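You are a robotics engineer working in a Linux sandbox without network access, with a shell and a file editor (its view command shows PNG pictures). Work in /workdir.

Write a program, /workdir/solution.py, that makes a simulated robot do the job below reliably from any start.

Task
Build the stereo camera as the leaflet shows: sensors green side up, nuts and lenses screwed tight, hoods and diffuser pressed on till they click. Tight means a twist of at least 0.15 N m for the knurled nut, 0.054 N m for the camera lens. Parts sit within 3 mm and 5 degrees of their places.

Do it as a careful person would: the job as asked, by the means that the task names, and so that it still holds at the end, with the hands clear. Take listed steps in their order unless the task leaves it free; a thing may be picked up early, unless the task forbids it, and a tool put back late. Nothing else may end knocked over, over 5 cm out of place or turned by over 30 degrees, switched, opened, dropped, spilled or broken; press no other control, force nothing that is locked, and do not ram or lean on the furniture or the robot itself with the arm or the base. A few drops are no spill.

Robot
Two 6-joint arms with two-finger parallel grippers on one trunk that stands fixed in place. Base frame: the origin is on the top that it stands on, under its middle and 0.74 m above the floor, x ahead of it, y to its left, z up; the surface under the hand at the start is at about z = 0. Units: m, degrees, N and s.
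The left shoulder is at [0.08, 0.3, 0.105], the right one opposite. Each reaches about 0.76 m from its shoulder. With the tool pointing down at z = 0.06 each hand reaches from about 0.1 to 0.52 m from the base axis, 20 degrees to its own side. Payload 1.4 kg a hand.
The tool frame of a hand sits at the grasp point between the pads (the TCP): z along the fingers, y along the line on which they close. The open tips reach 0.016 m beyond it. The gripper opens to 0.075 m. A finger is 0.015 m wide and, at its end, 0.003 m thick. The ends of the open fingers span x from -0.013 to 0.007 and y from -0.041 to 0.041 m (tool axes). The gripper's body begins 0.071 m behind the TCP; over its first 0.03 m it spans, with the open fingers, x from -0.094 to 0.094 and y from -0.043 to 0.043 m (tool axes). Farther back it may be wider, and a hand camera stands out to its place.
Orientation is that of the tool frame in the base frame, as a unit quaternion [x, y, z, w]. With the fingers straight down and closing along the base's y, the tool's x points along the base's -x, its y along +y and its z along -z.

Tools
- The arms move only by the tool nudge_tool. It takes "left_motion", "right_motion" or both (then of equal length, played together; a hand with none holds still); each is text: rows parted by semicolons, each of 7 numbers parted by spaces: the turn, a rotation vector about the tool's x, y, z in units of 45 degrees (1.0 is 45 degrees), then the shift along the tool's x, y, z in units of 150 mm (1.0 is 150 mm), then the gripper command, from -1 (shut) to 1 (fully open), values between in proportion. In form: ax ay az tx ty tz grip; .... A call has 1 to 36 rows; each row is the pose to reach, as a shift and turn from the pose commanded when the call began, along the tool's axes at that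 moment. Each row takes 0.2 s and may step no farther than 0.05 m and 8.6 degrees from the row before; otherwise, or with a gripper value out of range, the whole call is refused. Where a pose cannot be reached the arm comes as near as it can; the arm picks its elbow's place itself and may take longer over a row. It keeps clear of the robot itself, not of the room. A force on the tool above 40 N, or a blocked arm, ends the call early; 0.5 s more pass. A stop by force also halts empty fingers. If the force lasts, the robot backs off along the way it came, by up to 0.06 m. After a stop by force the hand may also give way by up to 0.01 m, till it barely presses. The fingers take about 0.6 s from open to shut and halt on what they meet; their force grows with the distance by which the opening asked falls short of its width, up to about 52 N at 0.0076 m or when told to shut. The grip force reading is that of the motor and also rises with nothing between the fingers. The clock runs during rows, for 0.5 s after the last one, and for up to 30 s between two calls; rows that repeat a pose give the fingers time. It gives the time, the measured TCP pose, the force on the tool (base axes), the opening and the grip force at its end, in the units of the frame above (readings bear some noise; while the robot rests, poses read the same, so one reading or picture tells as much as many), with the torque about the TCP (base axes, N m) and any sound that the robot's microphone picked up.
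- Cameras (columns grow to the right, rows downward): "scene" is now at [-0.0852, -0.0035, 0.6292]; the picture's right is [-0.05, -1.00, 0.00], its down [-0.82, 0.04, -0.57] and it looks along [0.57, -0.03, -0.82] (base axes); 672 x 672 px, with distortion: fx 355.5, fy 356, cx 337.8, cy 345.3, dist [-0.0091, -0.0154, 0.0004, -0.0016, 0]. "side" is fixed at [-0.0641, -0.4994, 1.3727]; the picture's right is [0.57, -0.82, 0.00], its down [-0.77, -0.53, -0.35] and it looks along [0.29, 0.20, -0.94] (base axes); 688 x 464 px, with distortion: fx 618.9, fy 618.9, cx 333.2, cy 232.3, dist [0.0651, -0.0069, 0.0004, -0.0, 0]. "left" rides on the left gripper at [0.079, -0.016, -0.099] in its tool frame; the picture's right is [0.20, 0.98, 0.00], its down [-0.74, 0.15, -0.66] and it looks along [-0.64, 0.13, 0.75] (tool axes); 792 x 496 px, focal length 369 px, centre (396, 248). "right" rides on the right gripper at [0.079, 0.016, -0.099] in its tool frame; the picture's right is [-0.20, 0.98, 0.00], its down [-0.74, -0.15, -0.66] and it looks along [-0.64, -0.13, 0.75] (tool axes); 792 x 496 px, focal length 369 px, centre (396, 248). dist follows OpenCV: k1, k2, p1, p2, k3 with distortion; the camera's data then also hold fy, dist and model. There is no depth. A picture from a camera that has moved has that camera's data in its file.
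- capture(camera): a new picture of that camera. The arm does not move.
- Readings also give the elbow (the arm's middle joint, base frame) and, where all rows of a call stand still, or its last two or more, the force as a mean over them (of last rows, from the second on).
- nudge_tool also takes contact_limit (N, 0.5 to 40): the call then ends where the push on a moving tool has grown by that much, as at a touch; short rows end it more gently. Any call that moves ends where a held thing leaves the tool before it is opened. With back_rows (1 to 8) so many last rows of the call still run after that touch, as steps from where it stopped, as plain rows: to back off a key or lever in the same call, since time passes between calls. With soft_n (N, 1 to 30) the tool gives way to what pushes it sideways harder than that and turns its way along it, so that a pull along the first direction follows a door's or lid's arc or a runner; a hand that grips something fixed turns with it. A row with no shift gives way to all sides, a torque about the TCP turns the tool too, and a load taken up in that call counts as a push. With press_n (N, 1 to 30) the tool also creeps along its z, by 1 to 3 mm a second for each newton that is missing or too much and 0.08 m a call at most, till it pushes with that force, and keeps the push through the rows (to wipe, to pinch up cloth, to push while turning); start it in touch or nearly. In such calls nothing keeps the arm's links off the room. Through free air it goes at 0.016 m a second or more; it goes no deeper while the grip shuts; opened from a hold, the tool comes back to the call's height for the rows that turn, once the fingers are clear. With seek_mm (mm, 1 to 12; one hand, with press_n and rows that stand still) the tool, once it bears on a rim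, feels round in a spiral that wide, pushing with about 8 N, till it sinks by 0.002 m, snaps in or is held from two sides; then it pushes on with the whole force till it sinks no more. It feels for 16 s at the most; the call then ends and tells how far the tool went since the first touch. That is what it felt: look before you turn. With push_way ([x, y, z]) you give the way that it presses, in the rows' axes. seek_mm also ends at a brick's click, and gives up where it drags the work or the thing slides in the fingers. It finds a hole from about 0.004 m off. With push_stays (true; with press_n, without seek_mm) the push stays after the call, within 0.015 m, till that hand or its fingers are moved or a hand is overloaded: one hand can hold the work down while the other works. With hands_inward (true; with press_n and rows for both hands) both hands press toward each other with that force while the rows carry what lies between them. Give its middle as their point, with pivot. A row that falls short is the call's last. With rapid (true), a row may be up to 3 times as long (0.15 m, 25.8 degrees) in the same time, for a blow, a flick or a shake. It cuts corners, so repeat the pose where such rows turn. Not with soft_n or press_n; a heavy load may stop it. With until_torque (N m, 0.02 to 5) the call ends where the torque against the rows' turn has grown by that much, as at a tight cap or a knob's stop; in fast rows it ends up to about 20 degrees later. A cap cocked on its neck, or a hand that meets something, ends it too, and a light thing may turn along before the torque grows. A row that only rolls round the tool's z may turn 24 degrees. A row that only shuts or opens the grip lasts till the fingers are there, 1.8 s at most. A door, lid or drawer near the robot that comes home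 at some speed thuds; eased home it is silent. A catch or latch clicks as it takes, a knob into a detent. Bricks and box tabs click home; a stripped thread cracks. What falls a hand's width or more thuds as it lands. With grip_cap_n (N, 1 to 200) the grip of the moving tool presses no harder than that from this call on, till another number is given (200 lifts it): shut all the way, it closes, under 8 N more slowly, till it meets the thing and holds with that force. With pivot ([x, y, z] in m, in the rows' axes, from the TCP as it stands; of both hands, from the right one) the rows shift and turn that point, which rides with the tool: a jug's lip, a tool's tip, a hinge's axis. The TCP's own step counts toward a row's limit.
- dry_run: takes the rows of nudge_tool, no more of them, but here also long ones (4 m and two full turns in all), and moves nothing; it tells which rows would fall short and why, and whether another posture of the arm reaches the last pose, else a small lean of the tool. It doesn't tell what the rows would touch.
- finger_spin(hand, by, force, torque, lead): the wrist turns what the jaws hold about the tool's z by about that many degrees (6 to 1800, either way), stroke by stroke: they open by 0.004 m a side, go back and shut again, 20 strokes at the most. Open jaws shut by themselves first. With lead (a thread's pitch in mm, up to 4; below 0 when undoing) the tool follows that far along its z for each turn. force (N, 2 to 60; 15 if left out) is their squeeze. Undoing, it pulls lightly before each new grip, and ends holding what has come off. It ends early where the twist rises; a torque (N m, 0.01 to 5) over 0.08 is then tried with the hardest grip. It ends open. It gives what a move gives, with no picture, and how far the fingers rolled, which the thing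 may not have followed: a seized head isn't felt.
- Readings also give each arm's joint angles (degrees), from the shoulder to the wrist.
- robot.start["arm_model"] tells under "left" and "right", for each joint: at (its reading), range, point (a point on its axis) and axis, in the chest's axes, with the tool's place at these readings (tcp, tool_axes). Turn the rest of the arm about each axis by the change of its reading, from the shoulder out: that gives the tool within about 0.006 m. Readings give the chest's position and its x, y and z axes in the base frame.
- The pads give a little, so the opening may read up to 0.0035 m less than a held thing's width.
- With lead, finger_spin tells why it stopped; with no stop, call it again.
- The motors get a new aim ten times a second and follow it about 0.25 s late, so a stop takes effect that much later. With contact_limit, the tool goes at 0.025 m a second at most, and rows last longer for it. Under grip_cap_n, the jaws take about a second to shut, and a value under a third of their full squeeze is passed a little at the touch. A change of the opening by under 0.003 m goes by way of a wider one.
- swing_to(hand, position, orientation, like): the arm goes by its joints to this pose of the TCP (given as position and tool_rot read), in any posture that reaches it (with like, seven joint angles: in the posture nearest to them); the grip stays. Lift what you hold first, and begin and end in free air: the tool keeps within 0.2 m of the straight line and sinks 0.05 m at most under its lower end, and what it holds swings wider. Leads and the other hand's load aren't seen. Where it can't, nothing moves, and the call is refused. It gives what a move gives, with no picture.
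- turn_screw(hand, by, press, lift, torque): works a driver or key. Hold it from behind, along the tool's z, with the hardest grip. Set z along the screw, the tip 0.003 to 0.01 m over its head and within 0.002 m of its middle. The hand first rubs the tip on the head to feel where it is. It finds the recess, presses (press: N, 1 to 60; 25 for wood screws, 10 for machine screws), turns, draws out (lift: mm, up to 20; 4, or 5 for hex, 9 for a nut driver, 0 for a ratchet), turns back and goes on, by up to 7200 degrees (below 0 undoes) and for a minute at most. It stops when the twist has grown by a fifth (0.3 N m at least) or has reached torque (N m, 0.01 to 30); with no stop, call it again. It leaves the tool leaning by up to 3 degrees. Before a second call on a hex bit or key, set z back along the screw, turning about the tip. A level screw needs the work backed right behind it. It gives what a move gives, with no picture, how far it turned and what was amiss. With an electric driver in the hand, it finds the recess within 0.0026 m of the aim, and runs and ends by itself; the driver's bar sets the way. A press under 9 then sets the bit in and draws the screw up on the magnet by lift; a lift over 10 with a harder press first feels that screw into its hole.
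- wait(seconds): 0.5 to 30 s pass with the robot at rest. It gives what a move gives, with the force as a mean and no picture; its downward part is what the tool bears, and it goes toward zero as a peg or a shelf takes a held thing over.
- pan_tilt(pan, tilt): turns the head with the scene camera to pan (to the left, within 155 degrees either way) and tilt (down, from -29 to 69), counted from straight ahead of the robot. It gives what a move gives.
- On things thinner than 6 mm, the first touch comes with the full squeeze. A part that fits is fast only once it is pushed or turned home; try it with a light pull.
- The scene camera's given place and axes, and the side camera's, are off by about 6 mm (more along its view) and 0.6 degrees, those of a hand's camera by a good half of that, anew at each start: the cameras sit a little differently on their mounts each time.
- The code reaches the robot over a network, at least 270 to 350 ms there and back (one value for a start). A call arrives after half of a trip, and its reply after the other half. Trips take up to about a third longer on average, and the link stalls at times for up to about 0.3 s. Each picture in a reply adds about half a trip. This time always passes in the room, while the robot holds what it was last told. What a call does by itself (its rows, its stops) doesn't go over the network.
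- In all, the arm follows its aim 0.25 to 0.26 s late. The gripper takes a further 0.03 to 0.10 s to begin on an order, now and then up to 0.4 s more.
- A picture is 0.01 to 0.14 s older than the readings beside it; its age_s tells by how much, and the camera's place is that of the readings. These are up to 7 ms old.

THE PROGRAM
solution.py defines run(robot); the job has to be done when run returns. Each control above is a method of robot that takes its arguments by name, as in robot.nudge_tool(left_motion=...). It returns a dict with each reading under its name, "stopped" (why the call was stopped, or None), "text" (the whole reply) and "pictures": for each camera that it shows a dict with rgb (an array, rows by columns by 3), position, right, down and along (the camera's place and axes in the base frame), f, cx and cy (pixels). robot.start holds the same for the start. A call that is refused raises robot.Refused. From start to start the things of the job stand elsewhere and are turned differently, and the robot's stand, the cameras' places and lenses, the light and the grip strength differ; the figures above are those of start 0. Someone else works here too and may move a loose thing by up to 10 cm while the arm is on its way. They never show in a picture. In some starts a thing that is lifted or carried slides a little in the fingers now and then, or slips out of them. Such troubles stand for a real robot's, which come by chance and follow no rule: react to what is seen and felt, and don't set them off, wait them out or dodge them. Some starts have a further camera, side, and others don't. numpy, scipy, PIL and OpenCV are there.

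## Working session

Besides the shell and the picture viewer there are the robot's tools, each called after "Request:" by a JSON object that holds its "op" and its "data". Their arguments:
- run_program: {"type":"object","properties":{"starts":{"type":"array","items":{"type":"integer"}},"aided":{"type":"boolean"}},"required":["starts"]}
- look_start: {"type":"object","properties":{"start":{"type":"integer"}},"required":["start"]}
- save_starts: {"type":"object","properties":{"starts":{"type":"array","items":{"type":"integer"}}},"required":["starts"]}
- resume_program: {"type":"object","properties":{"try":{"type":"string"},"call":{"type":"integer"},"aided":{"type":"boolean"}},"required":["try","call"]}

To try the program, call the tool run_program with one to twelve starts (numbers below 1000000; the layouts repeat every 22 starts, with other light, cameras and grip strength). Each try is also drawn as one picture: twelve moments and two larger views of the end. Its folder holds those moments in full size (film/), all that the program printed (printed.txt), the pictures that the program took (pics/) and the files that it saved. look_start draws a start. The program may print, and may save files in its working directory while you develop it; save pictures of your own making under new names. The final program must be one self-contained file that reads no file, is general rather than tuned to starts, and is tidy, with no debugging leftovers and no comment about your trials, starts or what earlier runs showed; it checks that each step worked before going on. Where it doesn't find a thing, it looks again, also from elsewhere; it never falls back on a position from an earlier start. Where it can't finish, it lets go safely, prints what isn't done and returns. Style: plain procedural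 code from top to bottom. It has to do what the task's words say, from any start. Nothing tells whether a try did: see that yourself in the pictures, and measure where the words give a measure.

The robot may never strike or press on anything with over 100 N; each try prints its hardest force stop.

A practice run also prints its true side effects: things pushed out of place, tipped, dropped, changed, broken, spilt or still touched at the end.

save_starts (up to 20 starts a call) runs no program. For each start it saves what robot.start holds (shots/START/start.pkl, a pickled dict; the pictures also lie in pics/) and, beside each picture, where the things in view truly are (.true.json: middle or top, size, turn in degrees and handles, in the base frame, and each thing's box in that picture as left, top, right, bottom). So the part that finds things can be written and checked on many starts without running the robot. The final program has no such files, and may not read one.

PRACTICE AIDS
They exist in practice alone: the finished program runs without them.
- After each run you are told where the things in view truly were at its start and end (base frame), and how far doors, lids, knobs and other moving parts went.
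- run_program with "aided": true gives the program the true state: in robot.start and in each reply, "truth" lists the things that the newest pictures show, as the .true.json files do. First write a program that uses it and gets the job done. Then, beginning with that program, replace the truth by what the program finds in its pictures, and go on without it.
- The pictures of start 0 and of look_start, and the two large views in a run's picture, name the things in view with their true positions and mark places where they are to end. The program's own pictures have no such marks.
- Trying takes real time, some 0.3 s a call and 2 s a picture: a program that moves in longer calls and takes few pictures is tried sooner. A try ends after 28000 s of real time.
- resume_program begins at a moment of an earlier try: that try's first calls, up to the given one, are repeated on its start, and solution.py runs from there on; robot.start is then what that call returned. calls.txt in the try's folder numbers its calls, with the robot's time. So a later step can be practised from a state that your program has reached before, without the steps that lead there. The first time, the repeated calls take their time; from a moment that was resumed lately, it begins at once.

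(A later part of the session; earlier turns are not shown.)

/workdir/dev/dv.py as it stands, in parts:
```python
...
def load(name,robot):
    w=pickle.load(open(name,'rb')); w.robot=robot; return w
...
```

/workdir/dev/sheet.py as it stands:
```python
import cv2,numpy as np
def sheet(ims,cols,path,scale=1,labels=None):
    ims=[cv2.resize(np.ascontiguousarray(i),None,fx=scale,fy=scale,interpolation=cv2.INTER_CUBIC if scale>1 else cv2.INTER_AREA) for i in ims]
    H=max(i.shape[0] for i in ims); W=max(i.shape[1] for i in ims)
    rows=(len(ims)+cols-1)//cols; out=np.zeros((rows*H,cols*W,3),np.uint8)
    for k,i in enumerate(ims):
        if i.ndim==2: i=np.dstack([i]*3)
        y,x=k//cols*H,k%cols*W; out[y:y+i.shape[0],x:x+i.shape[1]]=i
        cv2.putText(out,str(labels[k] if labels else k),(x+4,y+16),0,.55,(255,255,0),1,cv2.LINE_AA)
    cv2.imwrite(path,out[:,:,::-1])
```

```bash
cd /workdir && cat src/j_handle.py src/l_build.py
```

```text
# ---------------------------------------------------------------- taking and leaving parts

def go_over(world, arm, poses, opening=None, way=UP):
    """Brings the hand to free air over poses, the innermost first; returns the way down to the outermost."""
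    world.aim = arm, poses[0]
    make_way(world, arm)
    space = obstacles(world)
    down = ladder(space, arm, poses[-1], hull_of(arm, opening or arm.opening, arm.load), way)[::-1]
    if not down:
        raise NoWay("the place is out of reach")
    travel(world, space, arm, joints_at(arm, down[0]), opening, then=down[::4] + poses[::-1])
    return down[::-2][::-1]


def confirm(world, arm, thing):
    """Looks at a part from close by; if it is gone, and no other one is in sight, looks whether it has toppled."""
    view, place = look(world, arm), thing.spot.pose[:3, 3]
    observe(world, Record(**vars(view)), around=(place, 150))
    if thing.shot is not view.shot and any(thing is other for other in world.things):
        holds_up(world, view, thing)
    if not any(other.shot is view.shot for other in known(world, thing.kind)):
        find_stray(world, view, thing.kind, place)


def approach(world, step, place):
    """Goes to a part and looks, till a plan holds on the spot; returns that plan and the poses down to it."""
    plan = None
    for _ in range(6):
        for kind in (world.work_kind, step.kind):
            if not known(world, kind):
                look_for(world, kind)
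        last, plan = plan, plan_pick(world, step, place)
        down = go_over(world, plan.arm, plan.poses, plan.load.width + ROOM, -plan.poses[0][:3, 2])
        if last and last.arm is plan.arm and last.thing is plan.thing:
            return plan, down
        confirm(world, plan.arm, plan.thing)
    raise Setback(f"no {step.kind.name} was where it seemed to be")


def take_up(world, arm, load, thing, T):
    """Grips a thing that lies at T as load tells, and lifts it. For a thin one, the fingertips touch down."""
    kind, (grip, middle, clear) = load.kind, way_to(T, load)
    grip = raised(grip, -2.3 * (kind.height < 5))
    follow(world, arm, [clear], step=6)
    settle(world, arm, clear, within=1.5)
    follow(world, arm, [middle, grip @ pose(z=-4)], step=6)
    follow(world, arm, [grip], step=1.5)
    settle(world, arm, grip, within=1.0)
    set_opening(world, arm, 0, grip_cap_n=200)
    view, support = look(world, arm), 0
    if abs(arm.opening - load.width + 1.5) < 3.5:
        sigma = part_sigma(kind, 2, (5 if astray(thing) else 0.7) * DEG)
        T, support, _ = fit_shape(view, kind.shape, T, sigma, search=6)
    if support < 0.45:
        set_opening(world, arm, max(arm.opening, load.width) + ROOM)
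        raise Setback(f"the fingers did not shut on the {kind.name} as they should")
    arm.load = Record(kind=kind, width=load.width, pose=inverse(view.tool) @ T, support=support, upside_down=False)
    forget(world, [thing] + [other for other in known(world, kind) if apart(other.spot.pose, T)[0] < 15])
    np.minimum(world.heights, kind.rest, out=world.heights, where=widened(heights_of([(kind.shape, T)]), 6) > 0)
    follow(world, arm, [raised(grip, 10)], step=4)
    upward = grip[2, 2] < -0.9 or map_at(heights_of(the_work(world)), T[:3, 3]) > 0
    rise(world, obstacles(world), arm, UP if upward else -grip[:3, 2])


def pick(world, step, place):
    """Takes a part up, unless it has fallen into its seat; returns the plan by which it did."""
    plan, down = approach(world, step, place)
    arm, thing = plan.arm, plan.thing
    follow(world, arm, down, step=12)
    view = look(world, arm)
    T, support = refit(world, view, thing, 10)
    if support < 0.45:
        thing.trust -= 0.2
        if thing.trust < 0.6:
            find_stray(world, view, step.kind, T[:3, 3])
        raise Setback(f"the {step.kind.name} is not clear from close by")
    if (step.fix != "click" and apart(T, seat_of(world, step, place))[0] < 15 and in_seat(world, view, step, place, T)):
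        forget(world, [thing])
        world.placed = True
    else:
        take_up(world, arm, plan.load, thing, T @ plan.turned)
    return plan


def let_go(world, arm, way=UP):
    """Opens the fingers and takes the hand out."""
    width, arm.load = arm.load.width, None
    set_opening(world, arm, width + ROOM)
    rise(world, obstacles(world), arm, way)


def find_load(arm, view):
    """Measures how the part sits in the fingers; it may have slid."""
    load, T = arm.load, view.tool @ arm.load.pose
    best = fit_shape(view, load.kind.shape, T, part_sigma(load.kind, 1, DEG), search=6)
    if best[1] < 0.85 * load.support:
        fits = [fit_shape(view, load.kind.shape, T, part_sigma(load.kind, 0.5, 0.5 * DEG))]
        for slide, tilt in itertools.product((0, 4, 8, 12), (0, -8, 8, -18, 18)):
            slid = pose(z=-slide) @ view.tool @ twist((0, 0, 0, 0, tilt * DEG, 0)) @ load.pose
            fits.append(fit_shape(view, load.kind.shape, slid, part_sigma(load.kind, 3, 4 * DEG), search=10))
        for fit in fits:
            best = fit if fit[1] > best[1] + 0.03 else best
    if best[1] < 0.6 * load.support:
        return T
    load.pose = inverse(view.tool) @ best[0]
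    return best[0]


def set_down(world, arm):
    """Sets the held part down on the table."""
    for _ in range(3):
        held = arm.load.pose
        for lie in lies_for(arm.load):
            poses = plan_drop(world, obstacles(world), arm, arm.load, lie)
            if poses:
                break
        else:
            raise Setback("there is no room to set the part down")
        down = go_over(world, arm, [poses[0], raised(poses[0], 10)])
        find_load(arm, look(world, arm))
        if np.less(apart(held, arm.load.pose), (2.5, 5 * DEG)).all():
            break
    follow(world, arm, down, step=10)
    follow(world, arm, [raised(poses[0], 2), raised(poses[0], -4)], step=2)
    T = tool_pose(arm) @ arm.load.pose @ inverse(lie)
    T = pose(*T[:2, 3], 0, yaw_of(T)) @ lie
    if arm.load.upside_down:
        T = T @ twist((0, 0, arm.load.kind.height, np.pi, 0, 0))
    world.things.append(Record(kind=arm.load.kind, spot=Record(pose=T), trust=1.0, shot=None))
    let_go(world, arm, -poses[0][:3, 2])


# ---------------------------------------------------------------- building parts in

def find_work(world, view, others=()):
    """The work's pose as a hand's camera sees it from close by."""
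    guess, fits = seat_of(world, STEPS[0], 0) @ pose(z=-STEPS[0].home), []
    for shift, search_by in (((0, 0, 0), 10), ((0, 0, 0), 0), ((-3, 0, 0), 0), ((3, 0, 0), 0), ((0, 0, 0), 30)):
        fits.append(fit_shape(view, world.work_kind.shape, guess @ pose(*shift),
                              (4, 4, 1.5, 0.5 * DEG, 0.5 * DEG, 1.5 * DEG), others, search=search_by))
        if fits[-1][1] > 0.8:
            break
    T, support, _ = max(fits, key=lambda fit: fit[1])
    if support < 0.5:
        raise Setback("the work is not where it was")
    known(world, world.work_kind)[0].spot = Record(pose=pose(*T[:2, 3], 0, yaw_of(T)))
    world.work_yaw = yaw_of(T)
    return T


def tool_over(arm, seat, height):
    """The tool's pose that holds its part at a height over a seat."""
    return raised(seat, height) @ inverse(arm.load.pose)


def offset_from(arm, seat):
    """Where the held part is, counted from a seat."""
    return (tool_pose(arm) @ arm.load.pose - seat)[:3, 3]


def lower(world, arm, seat, height, step):
    play(world, arm, [reading_for(arm, tool_over(arm, seat, height))], step=step)


def line_up(world, arm, step, place):
    """Brings the held part over its seat; returns the pose that it is to have, and how far the arm sags."""
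    def measure():
        view = look(world, arm)
        return find_work(world, view, [(step.kind.shape, find_load(arm, view))]) @ pose(place, 0, step.home) @ turned

    for _ in range(3):
        space, held = obstacles(world), arm.load.pose
        cost, turned = best_seat(world, space, arm, step, place, arm.load)
        if cost > 8:
            set_down(world, arm)
            raise NoWay("the part cannot go in as it is held")
        seat = seat_of(world, step, place) @ turned
        first = tool_over(arm, seat, step.lift + 9)
        if step.kind.radius > 50:
            first = min((pose(*aside * seat[:3, 1] + 7 * UP) @ first for aside in (-50, 50)),
                        key=lambda T: strain(space, arm, [T], hull_of(arm, arm.opening)))
        follow(world, arm, go_over(world, arm, [tool_over(arm, seat, 0), first]), step=8)
        sag, seat = max(0, (arm.command - arm.reading)[2, 3]), measure()
        if np.less(apart(held, arm.load.pose), (2.5, 5 * DEG)).all():
            break
    if step.kind.radius > 50:
        follow(world, arm, [tool_over(arm, seat, step.lift + 9 + sag)], step=8)
        return seat, sag
    follow(world, arm, [tool_over(arm, seat, step.rim + 4 + sag)], step=1.5)
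    return measure(), sag


def likeliest_spot(touches, sunk, sight, rise_by):
    """Where the seat most likely is, after touches at which the part sank or did not.

    A picture errs most along its line of sight, and by how much shows in the height at which the work is met.
    """
    grid = np.dstack(np.meshgrid(*[np.arange(-6, 6.1, 0.2)] * 2))
    off = grid - np.clip(0.7 * sight[:2] * rise_by / min(sight[2], -0.5), -2, 2)
    chance = (1 + (length(off) ** 2 - (off @ sight[:2]) ** 2 * 1.2) / 2.5) ** -2.5
    for touch, has_sunk in zip(touches, sunk):
        near = np.exp(-(length(grid - touch[:2]) / 0.8) ** 4)
        chance *= near + 0.001 if has_sunk else 1 - 0.9 * near
    return grid.reshape(-1, 2)[cv2.GaussianBlur(chance, (0, 0), 2).argmax()]


def find_way_in(world, arm, step, seat, sag):
    """Touches down on one spot after another till the held part sinks in; returns the seat as felt."""
    sight = (seat - tool_pose(arm) @ arm.mount)[:3, 3]
    touches, spot, trim = [], np.zeros(2), np.zeros(2)
    for count in range(16):
        waggle = (count > 4) * (count % 3 - 1) * 0.6 / step.kind.radius if step.kind.period else 0
        wanted = pose(*spot) @ seat @ pose(yaw=waggle)
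        aim = pose(*trim) @ wanted
        follow(world, arm, [tool_over(arm, aim, step.rim + 2.5 + sag)], step=1.5)
        settle(world, arm, tool_over(arm, wanted, step.rim + 2.5), within=0.5)
        lower(world, arm, aim, step.rim - 8, 1)
        touches.append(offset_from(arm, seat))
        heights = np.array(touches)[:, 2]
        rim_height = np.percentile(heights, 75)
        sunk = heights < max(rim_height - 1.8, step.rim - 2.7, (step.rim + step.stop) / 2 - 0.5)
        if sunk[-1] or world.clicked:
            return pose(*touches[-1][:2] - spot, np.clip(heights.max() - step.rim, 0, 3)) @ aim
        lower(world, arm, aim, step.rim + 6 + sag, 4)
        trim = np.clip(trim + 0.5 * (spot - touches[-1][:2]), -4, 4)
        spot = likeliest_spot(touches, sunk, sight / length(sight), rim_height - step.rim)
    raise Setback(f"the {step.kind.name} found no way in")


def slide_home(world, arm, step, seat):
    """Slides the held part down as far as it goes by itself; where it catches, it is eased from side to side."""
    for count in range(14):
        aim = pose(*(count % 7 > 0) * 3 * about(2, 137 * DEG * count)[:2, 0]) @ seat
        if count % 7:
            lower(world, arm, aim, offset_from(arm, seat)[2] + 6, 3)
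        lower(world, arm, aim, step.stop - 6, 3)
        if offset_from(arm, seat)[2] < step.stop + 2.5 or world.clicked:
            return pose(*offset_from(arm, seat)[:2]) @ seat if count else seat
        if count % 7 == 6:
            play(world, arm, [arm.command] * 2, press_n=3, seek_mm=3, push_way=list(-arm.command[2, :3]))
            take_aim(world, arm, arm.reading)
            if length(offset_from(arm, seat)[:2]) > 5:
                break
            seat = pose(*offset_from(arm, seat)[:2]) @ seat
    raise Setback(f"the {step.kind.name} stuck on its way in")


def in_seat(world, view, step, place, T):
    """Whether a part that shows at T is in its seat. Pictures tell less along the line of sight."""
    seat = find_work(world, view, [(step.kind.shape, T)]) @ pose(place, 0, step.home + step.stop)
    off, sight = (T - seat)[:3, 3], (T - view.pose)[:3, 3]
    return (length(np.cross(off, sight)) / length(sight) < 3.3 and length(off) < 7
            and apart(facing_like(step.kind, T, yaw_of(seat)), seat)[1] < 9 * DEG)


def press_home(world, arm, step, seat):
    """Presses the held part down till it clicks. A hood's ends look alike, but only one of them catches."""
    for depth in (8, 12, 17, 24):
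        if not world.clicked:
            lower(world, arm, seat, -depth, 1.5)
    is_down = offset_from(arm, seat)[2] < 1.8
    lower(world, arm, seat, -1, 4)
    if not world.clicked:
        arm.load.upside_down = is_down and step.kind.name == "hood"
        raise Setback(f"the {step.kind.name} did not click")


def start_thread(world, arm, step, seat):
    """Gives the held part a first turn, pressing lightly, so that its thread takes."""
    space, hull = obstacles(world), hull_of(arm, arm.load.width + ROOM)
    poses = []
    for angle in np.arange(7.5, 121, 7.5) * DEG:
        T = tool_over(arm, seat @ pose(yaw=-angle), step.stop)
        if strain(space, arm, [T], hull) == np.inf:
            break
        poses.append(reading_for(arm, raised(T, -4)))
    if poses:
        play(world, arm, poses + [raised(poses[-1], 3)])


def insert(world, arm, step, place):
    """Puts the held part in its seat and lets go of it."""
    world.clicked = False
    seat = slide_home(world, arm, step, find_way_in(world, arm, step, *line_up(world, arm, step, place)))
    if step.fix == "click":
        press_home(world, arm, step, seat)
    else:
        view = look(world, arm)
        if not in_seat(world, view, step, place, find_load(arm, view)):
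            raise Setback(f"the {step.kind.name} went down beside its seat")
    if step.fix == "screw":
        start_thread(world, arm, step, seat)
    world.placed = True
    let_go(world, arm)


def seen_in_seat(world, arm, step, place, heights):
    """Looks at a part in its seat; returns the seat's pose and the part's height over it."""
    view, home = look(world, arm), pose(place, 0, step.home)
    seat = find_work(world, view, [(step.kind.shape, raised(seat_of(world, step, place), np.mean(heights)))]) @ home
    sigma = (0.3, 0.3, 3, 0.3 * DEG, 0.3 * DEG, DEG if step.kind.period else 1e-3)
    others = [(world.work_kind.shape, seat @ inverse(home))]
    T, support, _ = max((fit_shape(view, step.kind.shape, raised(seat, z), sigma, others) for z in heights),
                        key=lambda fit: fit[1])
    if support < 0.35:
        world.placed, world.lost = False, Record(kind=step.kind, pose=seat)
        raise Setback(f"the {step.kind.name} is not in its seat")
    return seat, (inverse(seat) @ T)[2, 3]


def stroke(world, arm, step, tool_at, span, near_home):
    """Turns the gripped part by up to span; returns how far it did, and whether the part has come tight."""
    angles = np.linspace(0, span, 2 + int(span / ((7.5 if near_home else 15) * DEG)))[1:]
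    if play(world, arm, [reading_for(arm, tool_at(angle)) for angle in angles],
            until_torque=step.tight / 2, rapid=not near_home):
        return span, arm.torque[2] >= step.tight
    turned = min(np.linspace(0, span, 200), key=lambda angle: apart(tool_at(angle), tool_pose(arm))[1])
    for turned in np.arange(turned, min(turned + 36 * DEG, span + 3 * DEG), 3 * DEG):
        follow(world, arm, [tool_at(turned)] * 3)
        if arm.torque[2] >= step.tight:
            return turned, True
    return turned, False


def screw_in(world, step, place):
    """Turns a part that sits on its thread down, stroke by stroke, till it is tight."""
    plan = plan_strokes(world, obstacles(world, idle=True), step, place)
    arm, seat, height = plan.arm, seat_of(world, step, place), step.stop

    def tool_at(angle):
        return raised(seat, height) @ pose(yaw=plan.start - angle) @ inverse(plan.load.pose)

    over = raised(tool_at(0), step.kind.height - step.tip + 5)
    follow(world, arm, go_over(world, arm, [tool_at(0), over], plan.load.width + ROOM), step=10)
    seat, height = seen_in_seat(world, arm, step, place, np.arange(0, step.stop + 3, 2))
    follow(world, arm, [tool_at(0)], step=4)
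    for _ in range(int(12 * 2 * np.pi / plan.span)):
        seat, height = seen_in_seat(world, arm, step, place, height + np.array([-1.5, 0, 1]))
        follow(world, arm, [tool_at(0)], step=2)
        settle(world, arm, tool_at(0), within=1.5)
        set_opening(world, arm, 0, grip_cap_n=step.squeeze)
        if arm.opening < plan.load.width - 6:
            set_opening(world, arm, plan.load.width + ROOM)
            raise Setback(f"the fingers missed the {step.kind.name}")
        turned, tight = stroke(world, arm, step, tool_at, plan.span, height < 1.8)
        set_opening(world, arm, plan.load.width + ROOM)
        if tight and seen_in_seat(world, arm, step, place, (-1, 0, 1))[1] < 1:
            return
        back = np.linspace(turned, 0, 2 + int(turned / (18 * DEG)))[1:]
        follow(world, arm, [tool_at(angle) for angle in back], rapid=True)
    raise Setback(f"the {step.kind.name} did not come tight")


def mark_built(world, step, place):
    """Adds a part to the model of the work."""
    before = world.work_kind
    colour = "orange" if step.kind.name == "front plate" else before.colour
    shape = before.shape + shifted(step.kind.shape, place, step.home)
    world.work_kind = kind_of(before.name, colour, shape, period=np.pi)
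    for work in known(world, before):
        work.kind = world.work_kind
    world.placed, world.clicked, world.failed = False, False, []
    world.to_do.pop(0)


def build_in(world, step, place):
    """Fetches a part, puts it in its place and makes it fast."""
    while not (world.placed or world.clicked):
        holding = [arm for arm in world.arms.values() if arm.load]
        if holding:
            insert(world, holding[0], step, place)
            if step.fix != "screw":
                seen_in_seat(world, holding[0], step, place, (0, 2))
        else:
            plan = pick(world, step, place)
            if plan.arm.load and not plan.direct:
                set_down(world, plan.arm)
    if step.fix == "screw":
        screw_in(world, step, place)
    mark_built(world, step, place)


# ---------------------------------------------------------------- the job

def recover(world, setbacks):
    """Looks for a part that was lost, or else at the whole table. A part is tried once more as it is held."""
    lost, world.lost = world.lost, None
    for arm in world.arms.values():
        if arm.load and (world.placed or world.clicked):
            let_go(world, arm)
        elif arm.load and setbacks < 2 and known(world, world.work_kind):
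            return
        elif arm.load:
            set_down(world, arm)
    if lost and not world.clicked:
        miss(world, lost.kind, lost.pose)
        if look_near(world, world.missed[-1]):
            return
    for arm in world.arms.values():
        park(world, arm)
    look_round(world)


def stand_down(world):
    """Sets down what a hand still holds, parks the arms and turns the head to the work."""
    for arm in world.arms.values():
        with suppress(Setback, world.robot.Refused):
            if arm.load:
                set_down(world, arm)
    for arm in world.arms.values():
        with suppress(Setback, world.robot.Refused):
            park(world, arm)
    for work in known(world, world.work_kind):
        world.robot.pan_tilt(pan=np.arctan2(work.spot.pose[1, 3], work.spot.pose[0, 3]) / DEG, tilt=58)


def run(robot):
    """Surveys the table, then builds the parts in, in the leaflet's order; a step that fails is tried again."""
    world, setbacks, upset = new_world(robot), 0, False
    while world.to_do and setbacks < 10:
        world.aim = None
        try:
            if not world.surveyed:
                survey(world)
                free_leaflet(world)
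            elif upset:
                recover(world, setbacks)
            build_in(world, *world.to_do[0])
            setbacks, upset = 0, False
        except (Setback, robot.Refused) as setback:
            print(f"Setback with the {world.to_do[0][0].kind.name}: {setback}")
            upset = not isinstance(setback, NoWay) or bool(world.lost)
            setbacks += 1 if upset else 0.2
            if world.aim and not world.lost:
                world.failed.append(world.aim)
    stand_down(world)
    if world.to_do:
        print("Not done:", ", ".join(step.kind.name for step, _ in world.to_do))
    else:
        print("The camera is built.")
```

```bash
cd /workdir && cat runs/046_start9/out.txt | tail -14; ls runs/046_start31/pics | tail -30; cat runs/046_start31/calls.txt | sed -n 80,104p | cut -c1-220; cat dev/t_l9e.py; cat dev/off.py
```

```text
[76 154s] room wall 90 436 leaflet (666.1 144.2) 107
[76 154s] surveyed 18 of 16 nut85:0 filt76:1 boar75:1 diff84@615,-196 filt84:1 hood83@762,-83 boar66:1 hood83:1 hold81:0 hold86:1 lens80:0 spac88:1 spac84:1 plat87:1 plat87:0 nut85:0 nut43@413,247 lens76:0
[79 169s]  observe left True 8 of 18
[79 169s]  under left 0 (360.0 72.1 122.9) [] T(554.0 119.0 23.0)y5t0
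[84 181s]  observe right True 5 of 19
[84 181s]  under right 1 (449.0 -94.2 141.1) [('projector', '(552.7 115.8 0.0)', '93 0.51')] T(554.0 119.0 23.0)y5t0
[84 181s]  pull right cost 5.6 pad (-8.0 -0.0 19.0) z [ 0.44 -0.23 -0.87] y [ 0.12 -0.94  0.31] shift (12.5 -41.7 -0.0)
[94 209s]   opening 33.9 (552.6 108.8 26.9) (1.5 0.5 2.9)
[96 209s]     T(549.0 121.0 25.0)y13t10
[98 217s]   opening 46.4 (565.5 69.2 26.7) (0.2 0.0 -0.4)
[100 217s]     T(565.0 87.0 23.0)y10t0
[109 234s] room wall 90 436 leaflet (649.0 162.0) 103
[109 234s]  drawn (649.0 162.0 0.0) [('(564.1 87.0 0.0)', '0.64')] T(565.0 87.0 23.0)y10t0
[109 234s] end cpu69
099_left.json
099_left.png
105_right.json
105_right.png
121_scene.json
121_scene.png
122_right.json
122_right.png
124_scene.json
124_scene.png
125_right.json
125_right.png
132_scene.json
132_scene.png
134_scene.json
134_scene.png
136_scene.json
136_scene.png
140_left.json
140_left.png
146_right.json
146_right.png
152_left.json
152_left.png
158_right.json
158_right.png
164_left.json
164_left.png
170_right.json
170_right.png
80 176.5 s dry_run
81 180.5 s nudge_tool
82 181.0 s dry_run
83 186.4 s nudge_tool
84 186.8 s capture
85 193.0 s nudge_tool
86 193.4 s dry_run
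87 200.1 s nudge_tool
88 203.5 s nudge_tool
89 204.9 s nudge_tool
90 206.5 s nudge_tool
91 207.9 s nudge_tool
92 210.9 s nudge_tool
93 212.4 s nudge_tool
94 213.8 s nudge_tool
95 215.2 s nudge_tool
96 218.9 s nudge_tool
97 219.2 s capture
98 219.7 s capture
99 221.2 s nudge_tool
100 221.6 s capture
101 222.1 s capture
102 224.3 s nudge_tool
103 226.6 s nudge_tool
104 226.9 s dry_run
from t_plan import *
for s in (9,31):
    w=world_of(s); print(w.leaflet[:3,3],yaw_of(w.leaflet)/DEG,[(t.kind.name,t.spot.pose[:3,3],yaw_of(t.spot.pose)/DEG,t.trust) for t in props_of(w)])
    th=(props_of(w) or [None])[0]
    if th is None:
        th=Record(kind=KINDS['projector'],spot=Record(pose=pose(554,119,0,5*DEG)),trust=.8,shot=None); w.things.append(th)
    t=time.time(); p=plan_pull(w,th); g=inverse(th.spot.pose)@p.poses[0]
    print(p.arm.hand,f'cost {p.cost:.1f}','pad',apply(g,(0,0,10)),'z',g[:3,2],'y',g[:3,1],'x',g[:3,0],'shift',p.shift,f'{time.time()-t:.1f}s')
"""offline helpers"""
from dv import *
import json,glob
from sheet import sheet
class Fake:
    def __init__(s,start): s.start=start
    def capture(s,camera): return {'pictures':s.start['pictures']}
def start_world(n):
    d=pickle.load(open(f'/workdir/shots/{n}/start.pkl','rb')); w=new_world(Fake(d)); return w
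def truths(n):
    out={}
    for f in glob.glob(f'/workdir/shots/{n}/pics/*.true.json'):
        for t in json.load(open(f))['things']: out[(t['name'],tuple(t['centre']))]=t
    return list(out.values())
class FileBot:
    def __init__(s,png): s.png=png
    def capture(s,camera):
        d=json.load(open(s.png[:-4]+'.json')); d['rgb']=cv2.imread(s.png)[:,:,::-1].copy(); return {'pictures':{camera:d}}
def file_view(w,png,opening=None):
    name=png[:-4].split('_')[-1]; w.robot=FileBot(png); o=w.head if name=='scene' else w.arms[name]
    if opening is not None: o.opening=opening
    return look(w,o)
class Ideal(Fake):
    def __init__(s,start):
        s.start=start; s.r={k:v for k,v in start.items() if k!='pictures'}; s.r['stopped']=None; s.rows=0
    def pan_tilt(s,**k): return s.r
    def nudge_tool(s,**k):
        h='left' if 'left_motion' in k else 'right'; rows=np.array([list(map(float,r.split())) for r in k[h+'_motion'].split(';')]); s.rows+=len(rows)
        T=frame(Rotation.from_quat(s.r[h+'_tool_rot']).as_matrix(),1000*np.array(s.r[h+'_position']))@twist(np.r_[rows[-1,3:6]*150,rows[-1,:3]*45*DEG])
        s.r[h+'_tool_rot']=Rotation.from_matrix(T[:3,:3]).as_quat(); s.r[h+'_position']=T[:3,3]/1000; s.r[h+'_opening']=(rows[-1,6]+1)*.0375; return s.r
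def draw_map(w,space=None,extra=()):
    space=space or obstacles(w); im=np.zeros((*w.heights.shape,3),np.uint8); h=w.heights*w.table
    im[w.table>0]=(70,110,140); im[h>0]=(120,120,0); im[h>20]=(170,170,0); im[h>45]=(230,140,0); im[space.tight>0]=(255,255,255); im[space.tight>=60]=(255,120,120); im[space.tight>=130]=(255,0,0)
    P=np.c_[map_points(np.ones_like(w.table),1),np.full(h.size,20),np.ones(h.size)]
    for f in w.solids: m=((P@f.T).max(1)<0).reshape(h.shape); im[m]//=np.uint8([1,3,1]); im[m,2]=200
    for k,T in getattr(w,'true',[]):
        if not any(t.kind.name==k.name and length((t.spot.pose-T)[:2,3])<8 for t in w.things): cv2.circle(im,tuple(to_cells(T[:2,3]).astype(int)),12,(0,255,0),2)
    im=np.ascontiguousarray(im.transpose(1,0,2)[::-1,::-1]); return im[30:680,130:820]
def surveyed(s):
    d=sorted(glob.glob(f'/workdir/runs/*_start{s}/out.txt')); d=[os.path.dirname(x) for x in d if 'surveyed' in open(x).read()][-1]
    n=min(int(f.split('/w')[-1].split('.')[0]) for f in glob.glob(d+'/w*.gz')); return wrap.restore(f'{d}/w{n}.pkl.gz',None)
import wrap
def run_view(run,n,ckpt=None):
    """the view taken at call n of a run, with the last checkpoint's world"""
    d=f'/workdir/runs/{run}'; cks=sorted(int(f.split('/w')[-1].split('.')[0]) for f in glob.glob(d+'/w*.gz'))
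    w=wrap.restore(f'{d}/w{ckpt or max([c for c in cks if c<=n] or cks[:1])}.pkl.gz',None)
    caps=[json.loads(l) for l in open(d+'/caps.txt')]; fs=sorted(glob.glob(d+'/pics/*.png'),key=lambda f:int(os.path.basename(f).split('_')[0]))[-len(caps):]
    i=max(j for j,c in enumerate(caps) if c[0]<=n); c=caps[i]; assert c[1] in fs[i],(c,fs[i])
    return w,file_view(w,fs[i],None if c[1]=='scene' else 1000*(c[2 if c[1]=='left' else 3] or .036))
import os
def fits_of(run):
    out=[]; f=open(f'/workdir/runs/{run}/fits.pkl','rb')
    while True:
        try: out.append(pickle.load(f))
        except Exception: return out
def pic_file(run,n,cache={}):
    if run not in cache:
        d=f'/workdir/runs/{run}'; caps=[json.loads(l) for l in open(d+'/caps.txt')]
        fs=sorted(glob.glob(d+'/pics/*.png'),key=lambda f:int(os.path.basename(f).split('_')[0]))[-len(caps):]
        cache[run]={c[0]:f for c,f in zip(caps,fs)}
    return cache[run][n]
def fit_view(run,f):
    png=pic_file(run,f['n']); d=json.load(open(png[:-4]+'.json')); rgb=cv2.imread(png)[:,:,::-1].copy()
    v=Record(rgb=rgb,f=d['f'],centre=np.array([d['cx'],d['cy']])-.5,smooth=cv2.GaussianBlur(np.sqrt(rgb.astype(np.float32)+8)*16,(0,0),.7),tool=f['tool'],opening=f['opening'])
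    place_camera(v,f['pose']); v.covered=gripper_mask(v,v.tool,v.opening); return v
```

Request:
{"op": "look_start", "data": {"start": 31}}

```text
time: 0.0
left_position: [0.2977, 0.2429, 0.13]
left_tool_rot: [0.0, 1.0, -0.002, -0.006]
left_ft_force: [-0.3, 0.3, -0.5]
left_wrist_torque: [-0.01, 0.0, -0.02]
left_opening: 0.075
left_grip_force: 0.1
left_joint angles: [11.2, 3.8, 0.0, 99.6, 77.2, 89.7, 11.2]
left_elbow: [0.0969, 0.2931, 0.3682]
right_position: [0.3975, -0.2966, 0.1257]
right_tool_rot: [0.0, 1.0, 0.003, -0.006]
right_ft_force: [0.4, 0.6, -1.7]
right_wrist_torque: [0.01, 0.0, -0.01]
right_opening: 0.075
right_grip_force: 0.1
right_joint angles: [0.4, 25.4, 0.0, 73.4, 81.9, 89.7, 0.4]
right_elbow: [0.1929, -0.2991, 0.3439]
chest position: [0.0001, -0.0001, 0.1049]
chest axes: [[1.0, 0.0, 0.0], [0.0, 1.0, 0.0], [0.0, 0.0, 1.0]]
head pan, tilt: [5.4, 52.6]
pictures: runs/047_start31/pics/000_scene.png, runs/047_start31/pics/000_right.png, runs/047_start31/pics/000_left.png, runs/047_start31/pics/000_side.png
```

```bash
cd /workdir && python -c "
import cv2,numpy as np
a=cv2.imread('runs/047_start31/pics/000_scene.png'); b=cv2.imread('runs/047_start31/pics/000_side.png')
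print(a.shape,b.shape)
fs=['runs/046_start31/pics/105_right.png','runs/046_start31/pics/122_right.png']
ims=[cv2.imread(f) for f in fs]
b=cv2.resize(b,(792,534))[:496]; a=cv2.resize(a[100:436,100:636],(792,496))
cv2.imwrite('view/c.png',np.vstack([np.hstack([a,b]),np.hstack(ims)]))
"; cat runs/047_start31/pics/000_scene.true.json 2>/dev/null | head -5; python - <<'E'
import json,glob
for f in glob.glob('/workdir/shots/9/pics/*.true.json')[:4]:
    for t in json.load(open(f))['things']:
        print(f[-20:],t['name'],t['centre'],t.get('size'),t.get('yaw'),t.get('tilt'))
    break
E
```

```text
(672, 672, 3) (464, 688, 3)
s/000_side.true.json camera back plate [0.453, -0.009, 0.027] [0.252, 0.056, 0.054] -5.0 0
s/000_side.true.json sensor board [0.117, 0.213, 0.004] [0.04, 0.036, 0.008] 100.0 0
s/000_side.true.json light filter [0.125, -0.053, 0.016] [0.04, 0.024, 0.004] 29.0 0
s/000_side.true.json lens holder [0.44, 0.069, 0.012] [0.04, 0.021, 0.024] 8.0 0
s/000_side.true.json brass spacer [0.147, 0.051, 0.015] [0.016, 0.016, 0.029] 163.0 0
s/000_side.true.json sensor board [0.068, 0.139, 0.004] [0.04, 0.036, 0.008] 139.0 0
s/000_side.true.json light filter [0.19, -0.017, 0.016] [0.04, 0.024, 0.004] 29.0 0
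s/000_side.true.json lens holder [0.347, -0.246, 0.012] [0.04, 0.021, 0.024] 4.0 0
s/000_side.true.json brass spacer [0.213, 0.125, 0.015] [0.016, 0.016, 0.029] -158.0 0
s/000_side.true.json blue projector [0.554, 0.119, 0.023] [0.034, 0.034, 0.046] 5.0 0
s/000_side.true.json orange front plate [0.43, -0.105, 0.019] [0.252, 0.056, 0.009] 0.0 0
s/000_side.true.json knurled nut [0.256, 0.012, 0.008] [0.024, 0.024, 0.015] -96.0 0
s/000_side.true.json camera lens [0.512, -0.206, 0.017] [0.028, 0.028, 0.033] -180.0 0
s/000_side.true.json lens hood [0.726, -0.182, 0.018] [0.043, 0.043, 0.036] -43.0 0
s/000_side.true.json knurled nut [0.458, -0.253, 0.008] [0.024, 0.024, 0.015] 147.0 0
s/000_side.true.json camera lens [0.605, -0.094, 0.017] [0.028, 0.028, 0.033] -50.0 0
```

View /workdir/view/c.png

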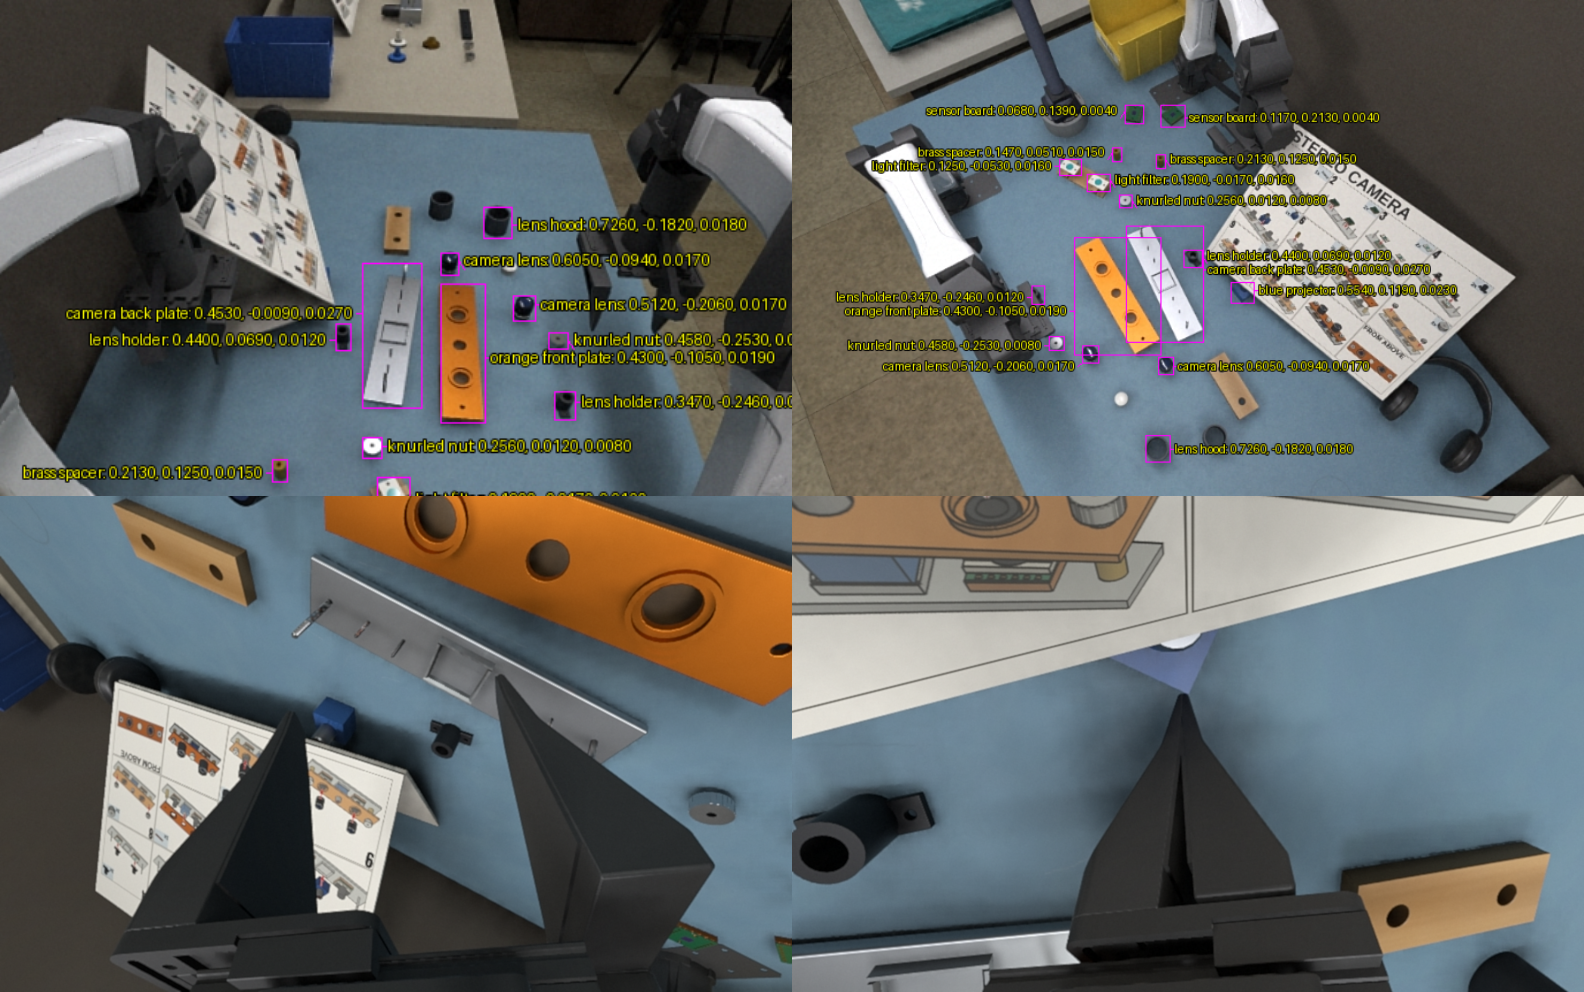

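```bash
cd /workdir && grep -n "^def " src/c_edges.py src/f_detect.py src/hb_stray.py | cut -c1-150 && sed -n '/^def cover/,/^def /p;/^def refit/,/^def /p' src/*.py && sed -n '/^def fit_shape/,/^def /p;/^def part_sigma/,/^def /p' src/*.py && sed -n '/^LEAFLET/,/^def find_wall/p;/^def find_leaflet/,/^# ---/p' src/f_detect.py | head -90; cat dev/t_plan.py | head -30
```

```text
src/c_edges.py:10:def project(view, points):
src/c_edges.py:17:def place_camera(view, T):
src/c_edges.py:21:def on_level(view, pixels, z):
src/c_edges.py:29:def segment(a, b, step):
src/c_edges.py:36:def outline(shape, eye, step):
src/c_edges.py:58:def hidden(shape, eye, points, grow=-0.15):
src/c_edges.py:79:def in_picture(view, pixels):
src/c_edges.py:87:def with_normals(view, T, edges):
src/c_edges.py:93:def visible_edges(view, shape, T, others=(), spacing=4.0):
src/c_edges.py:106:def nearest_edges(view, pixels, normals, reach):
src/c_edges.py:125:def pixel_slopes(view, T, points):
src/c_edges.py:135:def best_shift(view, pixels, normals, reach):
src/c_edges.py:156:def fit_edges(view, edges_at, T, sigma, search=0, reaches=(4, 3, 2, 2, 1.5)):
src/c_edges.py:183:def fit_shape(view, shape, T, sigma, others=(), **options):
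src/c_edges.py:187:def finger_points(opening, side):
src/c_edges.py:191:def finger_edges(view, opening, T):
src/c_edges.py:197:def gripper_mask(view, tool, opening):
src/f_detect.py:11:def tones_of(rgb):
src/f_detect.py:17:def table_tone(tones, expected=None):
src/f_detect.py:29:def likeness(tones, colour):
src/f_detect.py:40:def to_cells(xy):
src/f_detect.py:44:def from_above(view, image, z=0.0, step=1):
src/f_detect.py:55:def fill_hull(image, pixels, value):
src/f_detect.py:60:def rim(e, z, grow=0.0):
src/f_detect.py:67:def corners_of(e, grow=0.0):
src/f_detect.py:71:def heights_spanned(kind, T):
src/f_detect.py:77:def painted(view, shape, T, size):
src/f_detect.py:89:def match_colours(view, kind, poses, reach, clutter=0.0):
src/f_detect.py:127:def seeds_of(view, kind):
src/f_detect.py:141:def table_sigma(kind, place=4.0, height=0.5):
src/f_detect.py:146:def detect(view, kinds, around=None):
src/f_detect.py:166:def overlap(kind, T, other, U):
src/f_detect.py:174:def sample(view, image, points):
src/f_detect.py:180:def find_wall(views, corners):
src/f_detect.py:191:def find_leaflet(views, wall):
src/f_detect.py:223:def fill_solid(view, mask, corners):
src/f_detect.py:232:def astray(thing):
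src/f_detect.py:237:def cover(world, view):
src/hb_stray.py:5:def part_sigma(kind, place, angle):
src/hb_stray.py:9:def the_work(world):
src/hb_stray.py:14:def resting_on(view, kind, T, height):
src/hb_stray.py:20:def levelled(kind, T):
src/hb_stray.py:27:def refit(world, view, thing, search):
src/hb_stray.py:39:def attitudes(kind):
src/hb_stray.py:48:def edges_shown(view, kind, T, others):
src/hb_stray.py:59:def holds_up(world, view, thing):
src/hb_stray.py:69:def without_known(world, view, kind):
src/hb_stray.py:83:def likelihood(view, masked, kind, T, others):
src/hb_stray.py:89:def fit_stray(world, view, masked, kind, seed):
src/hb_stray.py:110:def fit_seated(world, view, step, place):
src/hb_stray.py:127:def find_stray(world, view, kind, place):
src/hb_stray.py:143:def look_at(world, arm, place, taken):
src/hb_stray.py:161:def make_way(world, arm):
src/hb_stray.py:168:def look_near(world, gone):
src/hb_stray.py:183:def look_for(world, kind):
def cover(world, view):
    """Marks the pixels of a view where the robot, the leaflet or a stray part is in the way."""
    mask = np.uint8(view.covered)
    balls = [robot_balls(hand, q, OPEN_HAND)[:7 if hand == view.shot.owner.hand else None]
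             for hand, q in view.joints.items()]
    solids = [ball[:3] + (ball[3] + 5) * BALL for ball in np.vstack([TRUNK, *balls])]
    solids += [corners_of(foot, 5) for foot in ARM_FEET]
    solids += [apply(thing.spot.pose, corners_of(e, 2)) for thing in filter(astray, world.things)
               for e in thing.kind.shape]
    if world.leaflet is not None:
        solids.append(apply(world.leaflet, LEAFLET * (1, 1.03, 1.03)))
    for corners in solids:
        fill_solid(view, mask, corners)
    view.covered = mask > 0
    return view


# ---------------------------------------------------------------- room to move

CRUISE = 60.0  # an empty hand keeps this far from the table
CARRY = 20.0  # a part is carried this low, where nothing is in its way
LEVELS = (130, 100, 80, 60, 45, 30, 20, 10, 0)
TALL = 160.0  # the height assumed where no picture tells
OUTWARD = (40, 20, 0, -20, 60, 80)  # bearings for a parked arm, in degrees


def finger_cloud():
def refit(world, view, thing, search):
    """A known thing's pose as a view shows it, and the share of its edges that was found."""
    kind, T = thing.kind, thing.spot.pose
    if astray(thing):
        fits = [fit_shape(view, kind.shape, T, part_sigma(kind, 3, 6 * DEG), the_work(world), search=search)]
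    else:
        fits = [fit_shape(view, kind.shape, resting_on(view, kind, T, rest), table_sigma(kind, 5, 1), search=search)
                for rest in sorted({kind.rest, 0}, reverse=True)]
    T, support, _ = fits[-1] if fits[-1][1] > fits[0][1] + 0.1 else fits[0]
    return levelled(kind, T), support


def attitudes(kind):
def fit_shape(view, shape, T, sigma, others=(), **options):
    return fit_edges(view, lambda U: visible_edges(view, shape, U, others), T, sigma, **options)


def finger_points(opening, side):
def part_sigma(kind, place, angle):
    return place, place, place, angle, angle, 2 * angle if kind.period else 1e-3


def the_work(world):
LEAFLET = np.array([(0, -210, 0), (0, 210, 0), (149, 210, 257), (149, -210, 257),
                    (185, -210, 0), (185, 210, 0)], float)
BALL = np.array([p / length(p) for p in np.mgrid[-1:2, -1:2, -1:2].reshape(3, -1).T if p.any()])


def tones_of(rgb):
    """Brightness, redness and greenness of each pixel."""
    logs = np.log(cv2.GaussianBlur(rgb.astype(np.float32), (0, 0), 0.7) + 8)
    return logs @ np.float32([[1 / 3, 1, -0.5], [1 / 3, 0, 1], [1 / 3, -1, -0.5]])


def table_tone(tones, expected=None):
    """The tone of the table top: near that expected, or else that of the bluest of the large surfaces."""
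    tones = tones[::4, ::4].reshape(-1, 3)
    if expected is None:
        greyish = tones[(tones[:, 0] > 3.9) & (np.abs(tones[:, 1:] - (-0.25, 0.06)) < (0.4, 0.08)).all(1)]
        expected = np.percentile(greyish, 25, axis=0)
    for _ in range(2):
        near = tones[(np.abs(tones - expected) < (0.9, 0.12, 0.05)).all(1)]
        expected = np.median(near, axis=0) if len(near) > 300 else expected
    return np.float32(expected)


def likeness(tones, colour):
    """How well each tone fits a colour, from 0 to 1."""
    best = 0
    for ranges in COLOURS[colour]:
        low, high = np.float32(ranges[::2]), np.float32(ranges[1::2])
        off = [(channel - np.clip(channel, a, b)) / np.float32(soft)
               for channel, a, b, soft in zip(cv2.split(tones), low, high, (0.15, 0.06, 0.035))]
        best = np.maximum(best, cv2.exp(-np.minimum(off[0] ** 2 + off[1] ** 2 + off[2] ** 2, 20)))
    return best


def to_cells(xy):
    return (np.asarray(xy)[..., :2] - MAP_CORNER) / CELL


def from_above(view, image, z=0.0, step=1):
    """An image of a view laid out on the map (every step-th cell), as if all it shows were at the height z."""
    lens = np.array([[view.f, 0, view.centre[0]], [0, view.f, view.centre[1]], [0, 0, 1]])
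    plane = np.array([[CELL * step, 0, MAP_CORNER[0]], [0, CELL * step, MAP_CORNER[1]], [0, 0, z], [0, 0, 1]])
    H = lens @ view.inverse[:3] @ plane
    columns, rows = MAP_SIZE[0] // step, MAP_SIZE[1] // step
    laid = cv2.warpPerspective(np.float32(image), H, (columns, rows), flags=cv2.INTER_LINEAR | cv2.WARP_INVERSE_MAP)
    depth = np.float32(H[2, 0] * np.arange(columns)) + np.float32(H[2, 1] * np.arange(rows)[:, None] + H[2, 2])
    return laid * ((depth > 30) & (depth < 3.2 * (view.pose[2, 3] - z)))


def fill_hull(image, pixels, value):
    corners = np.round(np.clip(pixels, -5000, 5000) * 8).astype(np.int32)
    cv2.fillConvexPoly(image, cv2.convexHull(corners), value, shift=3)


def rim(e, z, grow=0.0):
    """The corners of a solid's cross-section at the height z."""
    angles = np.arange(16) * np.pi / 8
    unit = [(-1, -1), (1, -1), (1, 1), (-1, 1)] if e.kind == "box" else np.c_[np.cos(angles), np.sin(angles)]
    return np.c_[np.multiply(unit, (e.a + grow, e.b + grow)) + (e.x, e.y), np.full(len(unit), z)]


def corners_of(e, grow=0.0):
    return np.vstack([rim(e, e.z0, grow), rim(e, e.z1, grow)])


def heights_spanned(kind, T):
    """The lowest and the highest point of a part at T."""
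    heights = apply(T, np.vstack([corners_of(e) for e in kind.shape] + [(0, 0, 0)]))[:, 2]
    return heights.min(), heights.max()


def painted(view, shape, T, size):
    """The shape's silhouette in a square view, and the part of it that has each colour."""
    names = [ANY, *COLOURS]
    labels, eye = np.zeros((size, size), np.uint8), apply(inverse(T), view.pose[:3, 3])
    for e in sorted(shape, key=lambda e: e.z1 * np.sign(eye[2])):
        if e.z1 > e.z0:
            fill_hull(labels, project(view, apply(T, corners_of(e)))[0], 1 + names.index(e.side))
        if eye[2] > e.z1:
            fill_hull(labels, project(view, apply(T, rim(e, e.z1)))[0], 1 + names.index(e.top))
    return labels > 0, {names[k - 1]: labels == k for k in np.unique(labels) if k > 1}


def match_colours(view, kind, poses, reach, clutter=0.0):
    """Poses about a common middle, each shifted by up to reach to where it fits the colours; the best first.

    Table is expected round the part; clutter tells how far any other colour than its own will do as well.
    """
    middle = apply(poses[0], (0, 0, kind.shape[0].z1 / 2))
    scale = max(1.1, kind.radius / 40)
from off import *
import os,traceback
Ideal.swing_to=lambda s,**k: s.r
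Ideal.dry_run=lambda s,**k: {'text':''}
def world_of(n):
    w=surveyed(n); r={}
    for h,a in w.arms.items():
        r[h+'_tool_rot']=Rotation.from_matrix(a.reading[:3,:3]).as_quat(); r[h+'_position']=a.reading[:3,3]/1000; r[h+'_opening']=.075; r[h+'_joint angles']=[0]; r[h+'_ft_force']=r[h+'_wrist_torque']=[0,0,0]
    w.robot=Ideal(r); note(w,w.robot.r); return w
for n in map(int,sys.argv[1:]) if __name__=='__main__' else []:
    w=world_of(n); t=time.time(); o=f'{n}: '; low=[]
    while w.to_do:
        step,place=w.to_do[0]; o+=step.kind.name.split()[-1][:4]+' '
        for attempt in range(4):
          try:
            w.aim=None
            for i in range(3):
                if not known(w,step.kind): raise Setback('unknown')
                p=plan_pick(w,step,place); a=p.arm
                o+=f'{a.hand[0]}{wrap.pitch_of(p.poses[0]):.0f}'
                down=go_over(w,a,p.poses,p.load.width+ROOM,-p.poses[0][:3,2]); follow(w,a,down+p.poses[::-1],opening=p.load.width); a.load=p.load; forget(w,[p.thing])
                np.minimum(w.heights,step.kind.rest,out=w.heights,where=widened(heights_of([(step.kind.shape,p.thing.spot.pose)]),6)>0)
                follow(w,a,[raised(p.poses[0],10)]); rise(w,obstacles(w),a,UP if p.poses[0][2,2]<-.9 else -p.poses[0][:3,2])
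                sp=obstacles(w)
                if p.direct:
                    c,tu=best_seat(w,sp,a,step,place,a.load); seat=seat_of(w,step,place)@tu; first=tool_over(a,seat,step.lift+9)
                    follow(w,a,go_over(w,a,[tool_over(a,seat,0),first])+[tool_over(a,seat,0)]); let_go(w,a); break
                g=plan_drop(w,sp,a,a.load,pose())
                if g is None: raise Setback('no room')
                follow(w,a,go_over(w,a,[g[0],raised(g[0],10)])+[g[0]]); T=tool_pose(a)@a.load.pose; w.things.append(Record(kind=step.kind,spot=Record(pose=pose(*T[:2,3],0,yaw_of(T))),trust=2,shot=None)); let_go(w,a,-g[0][:3,2]); o+='>'
```

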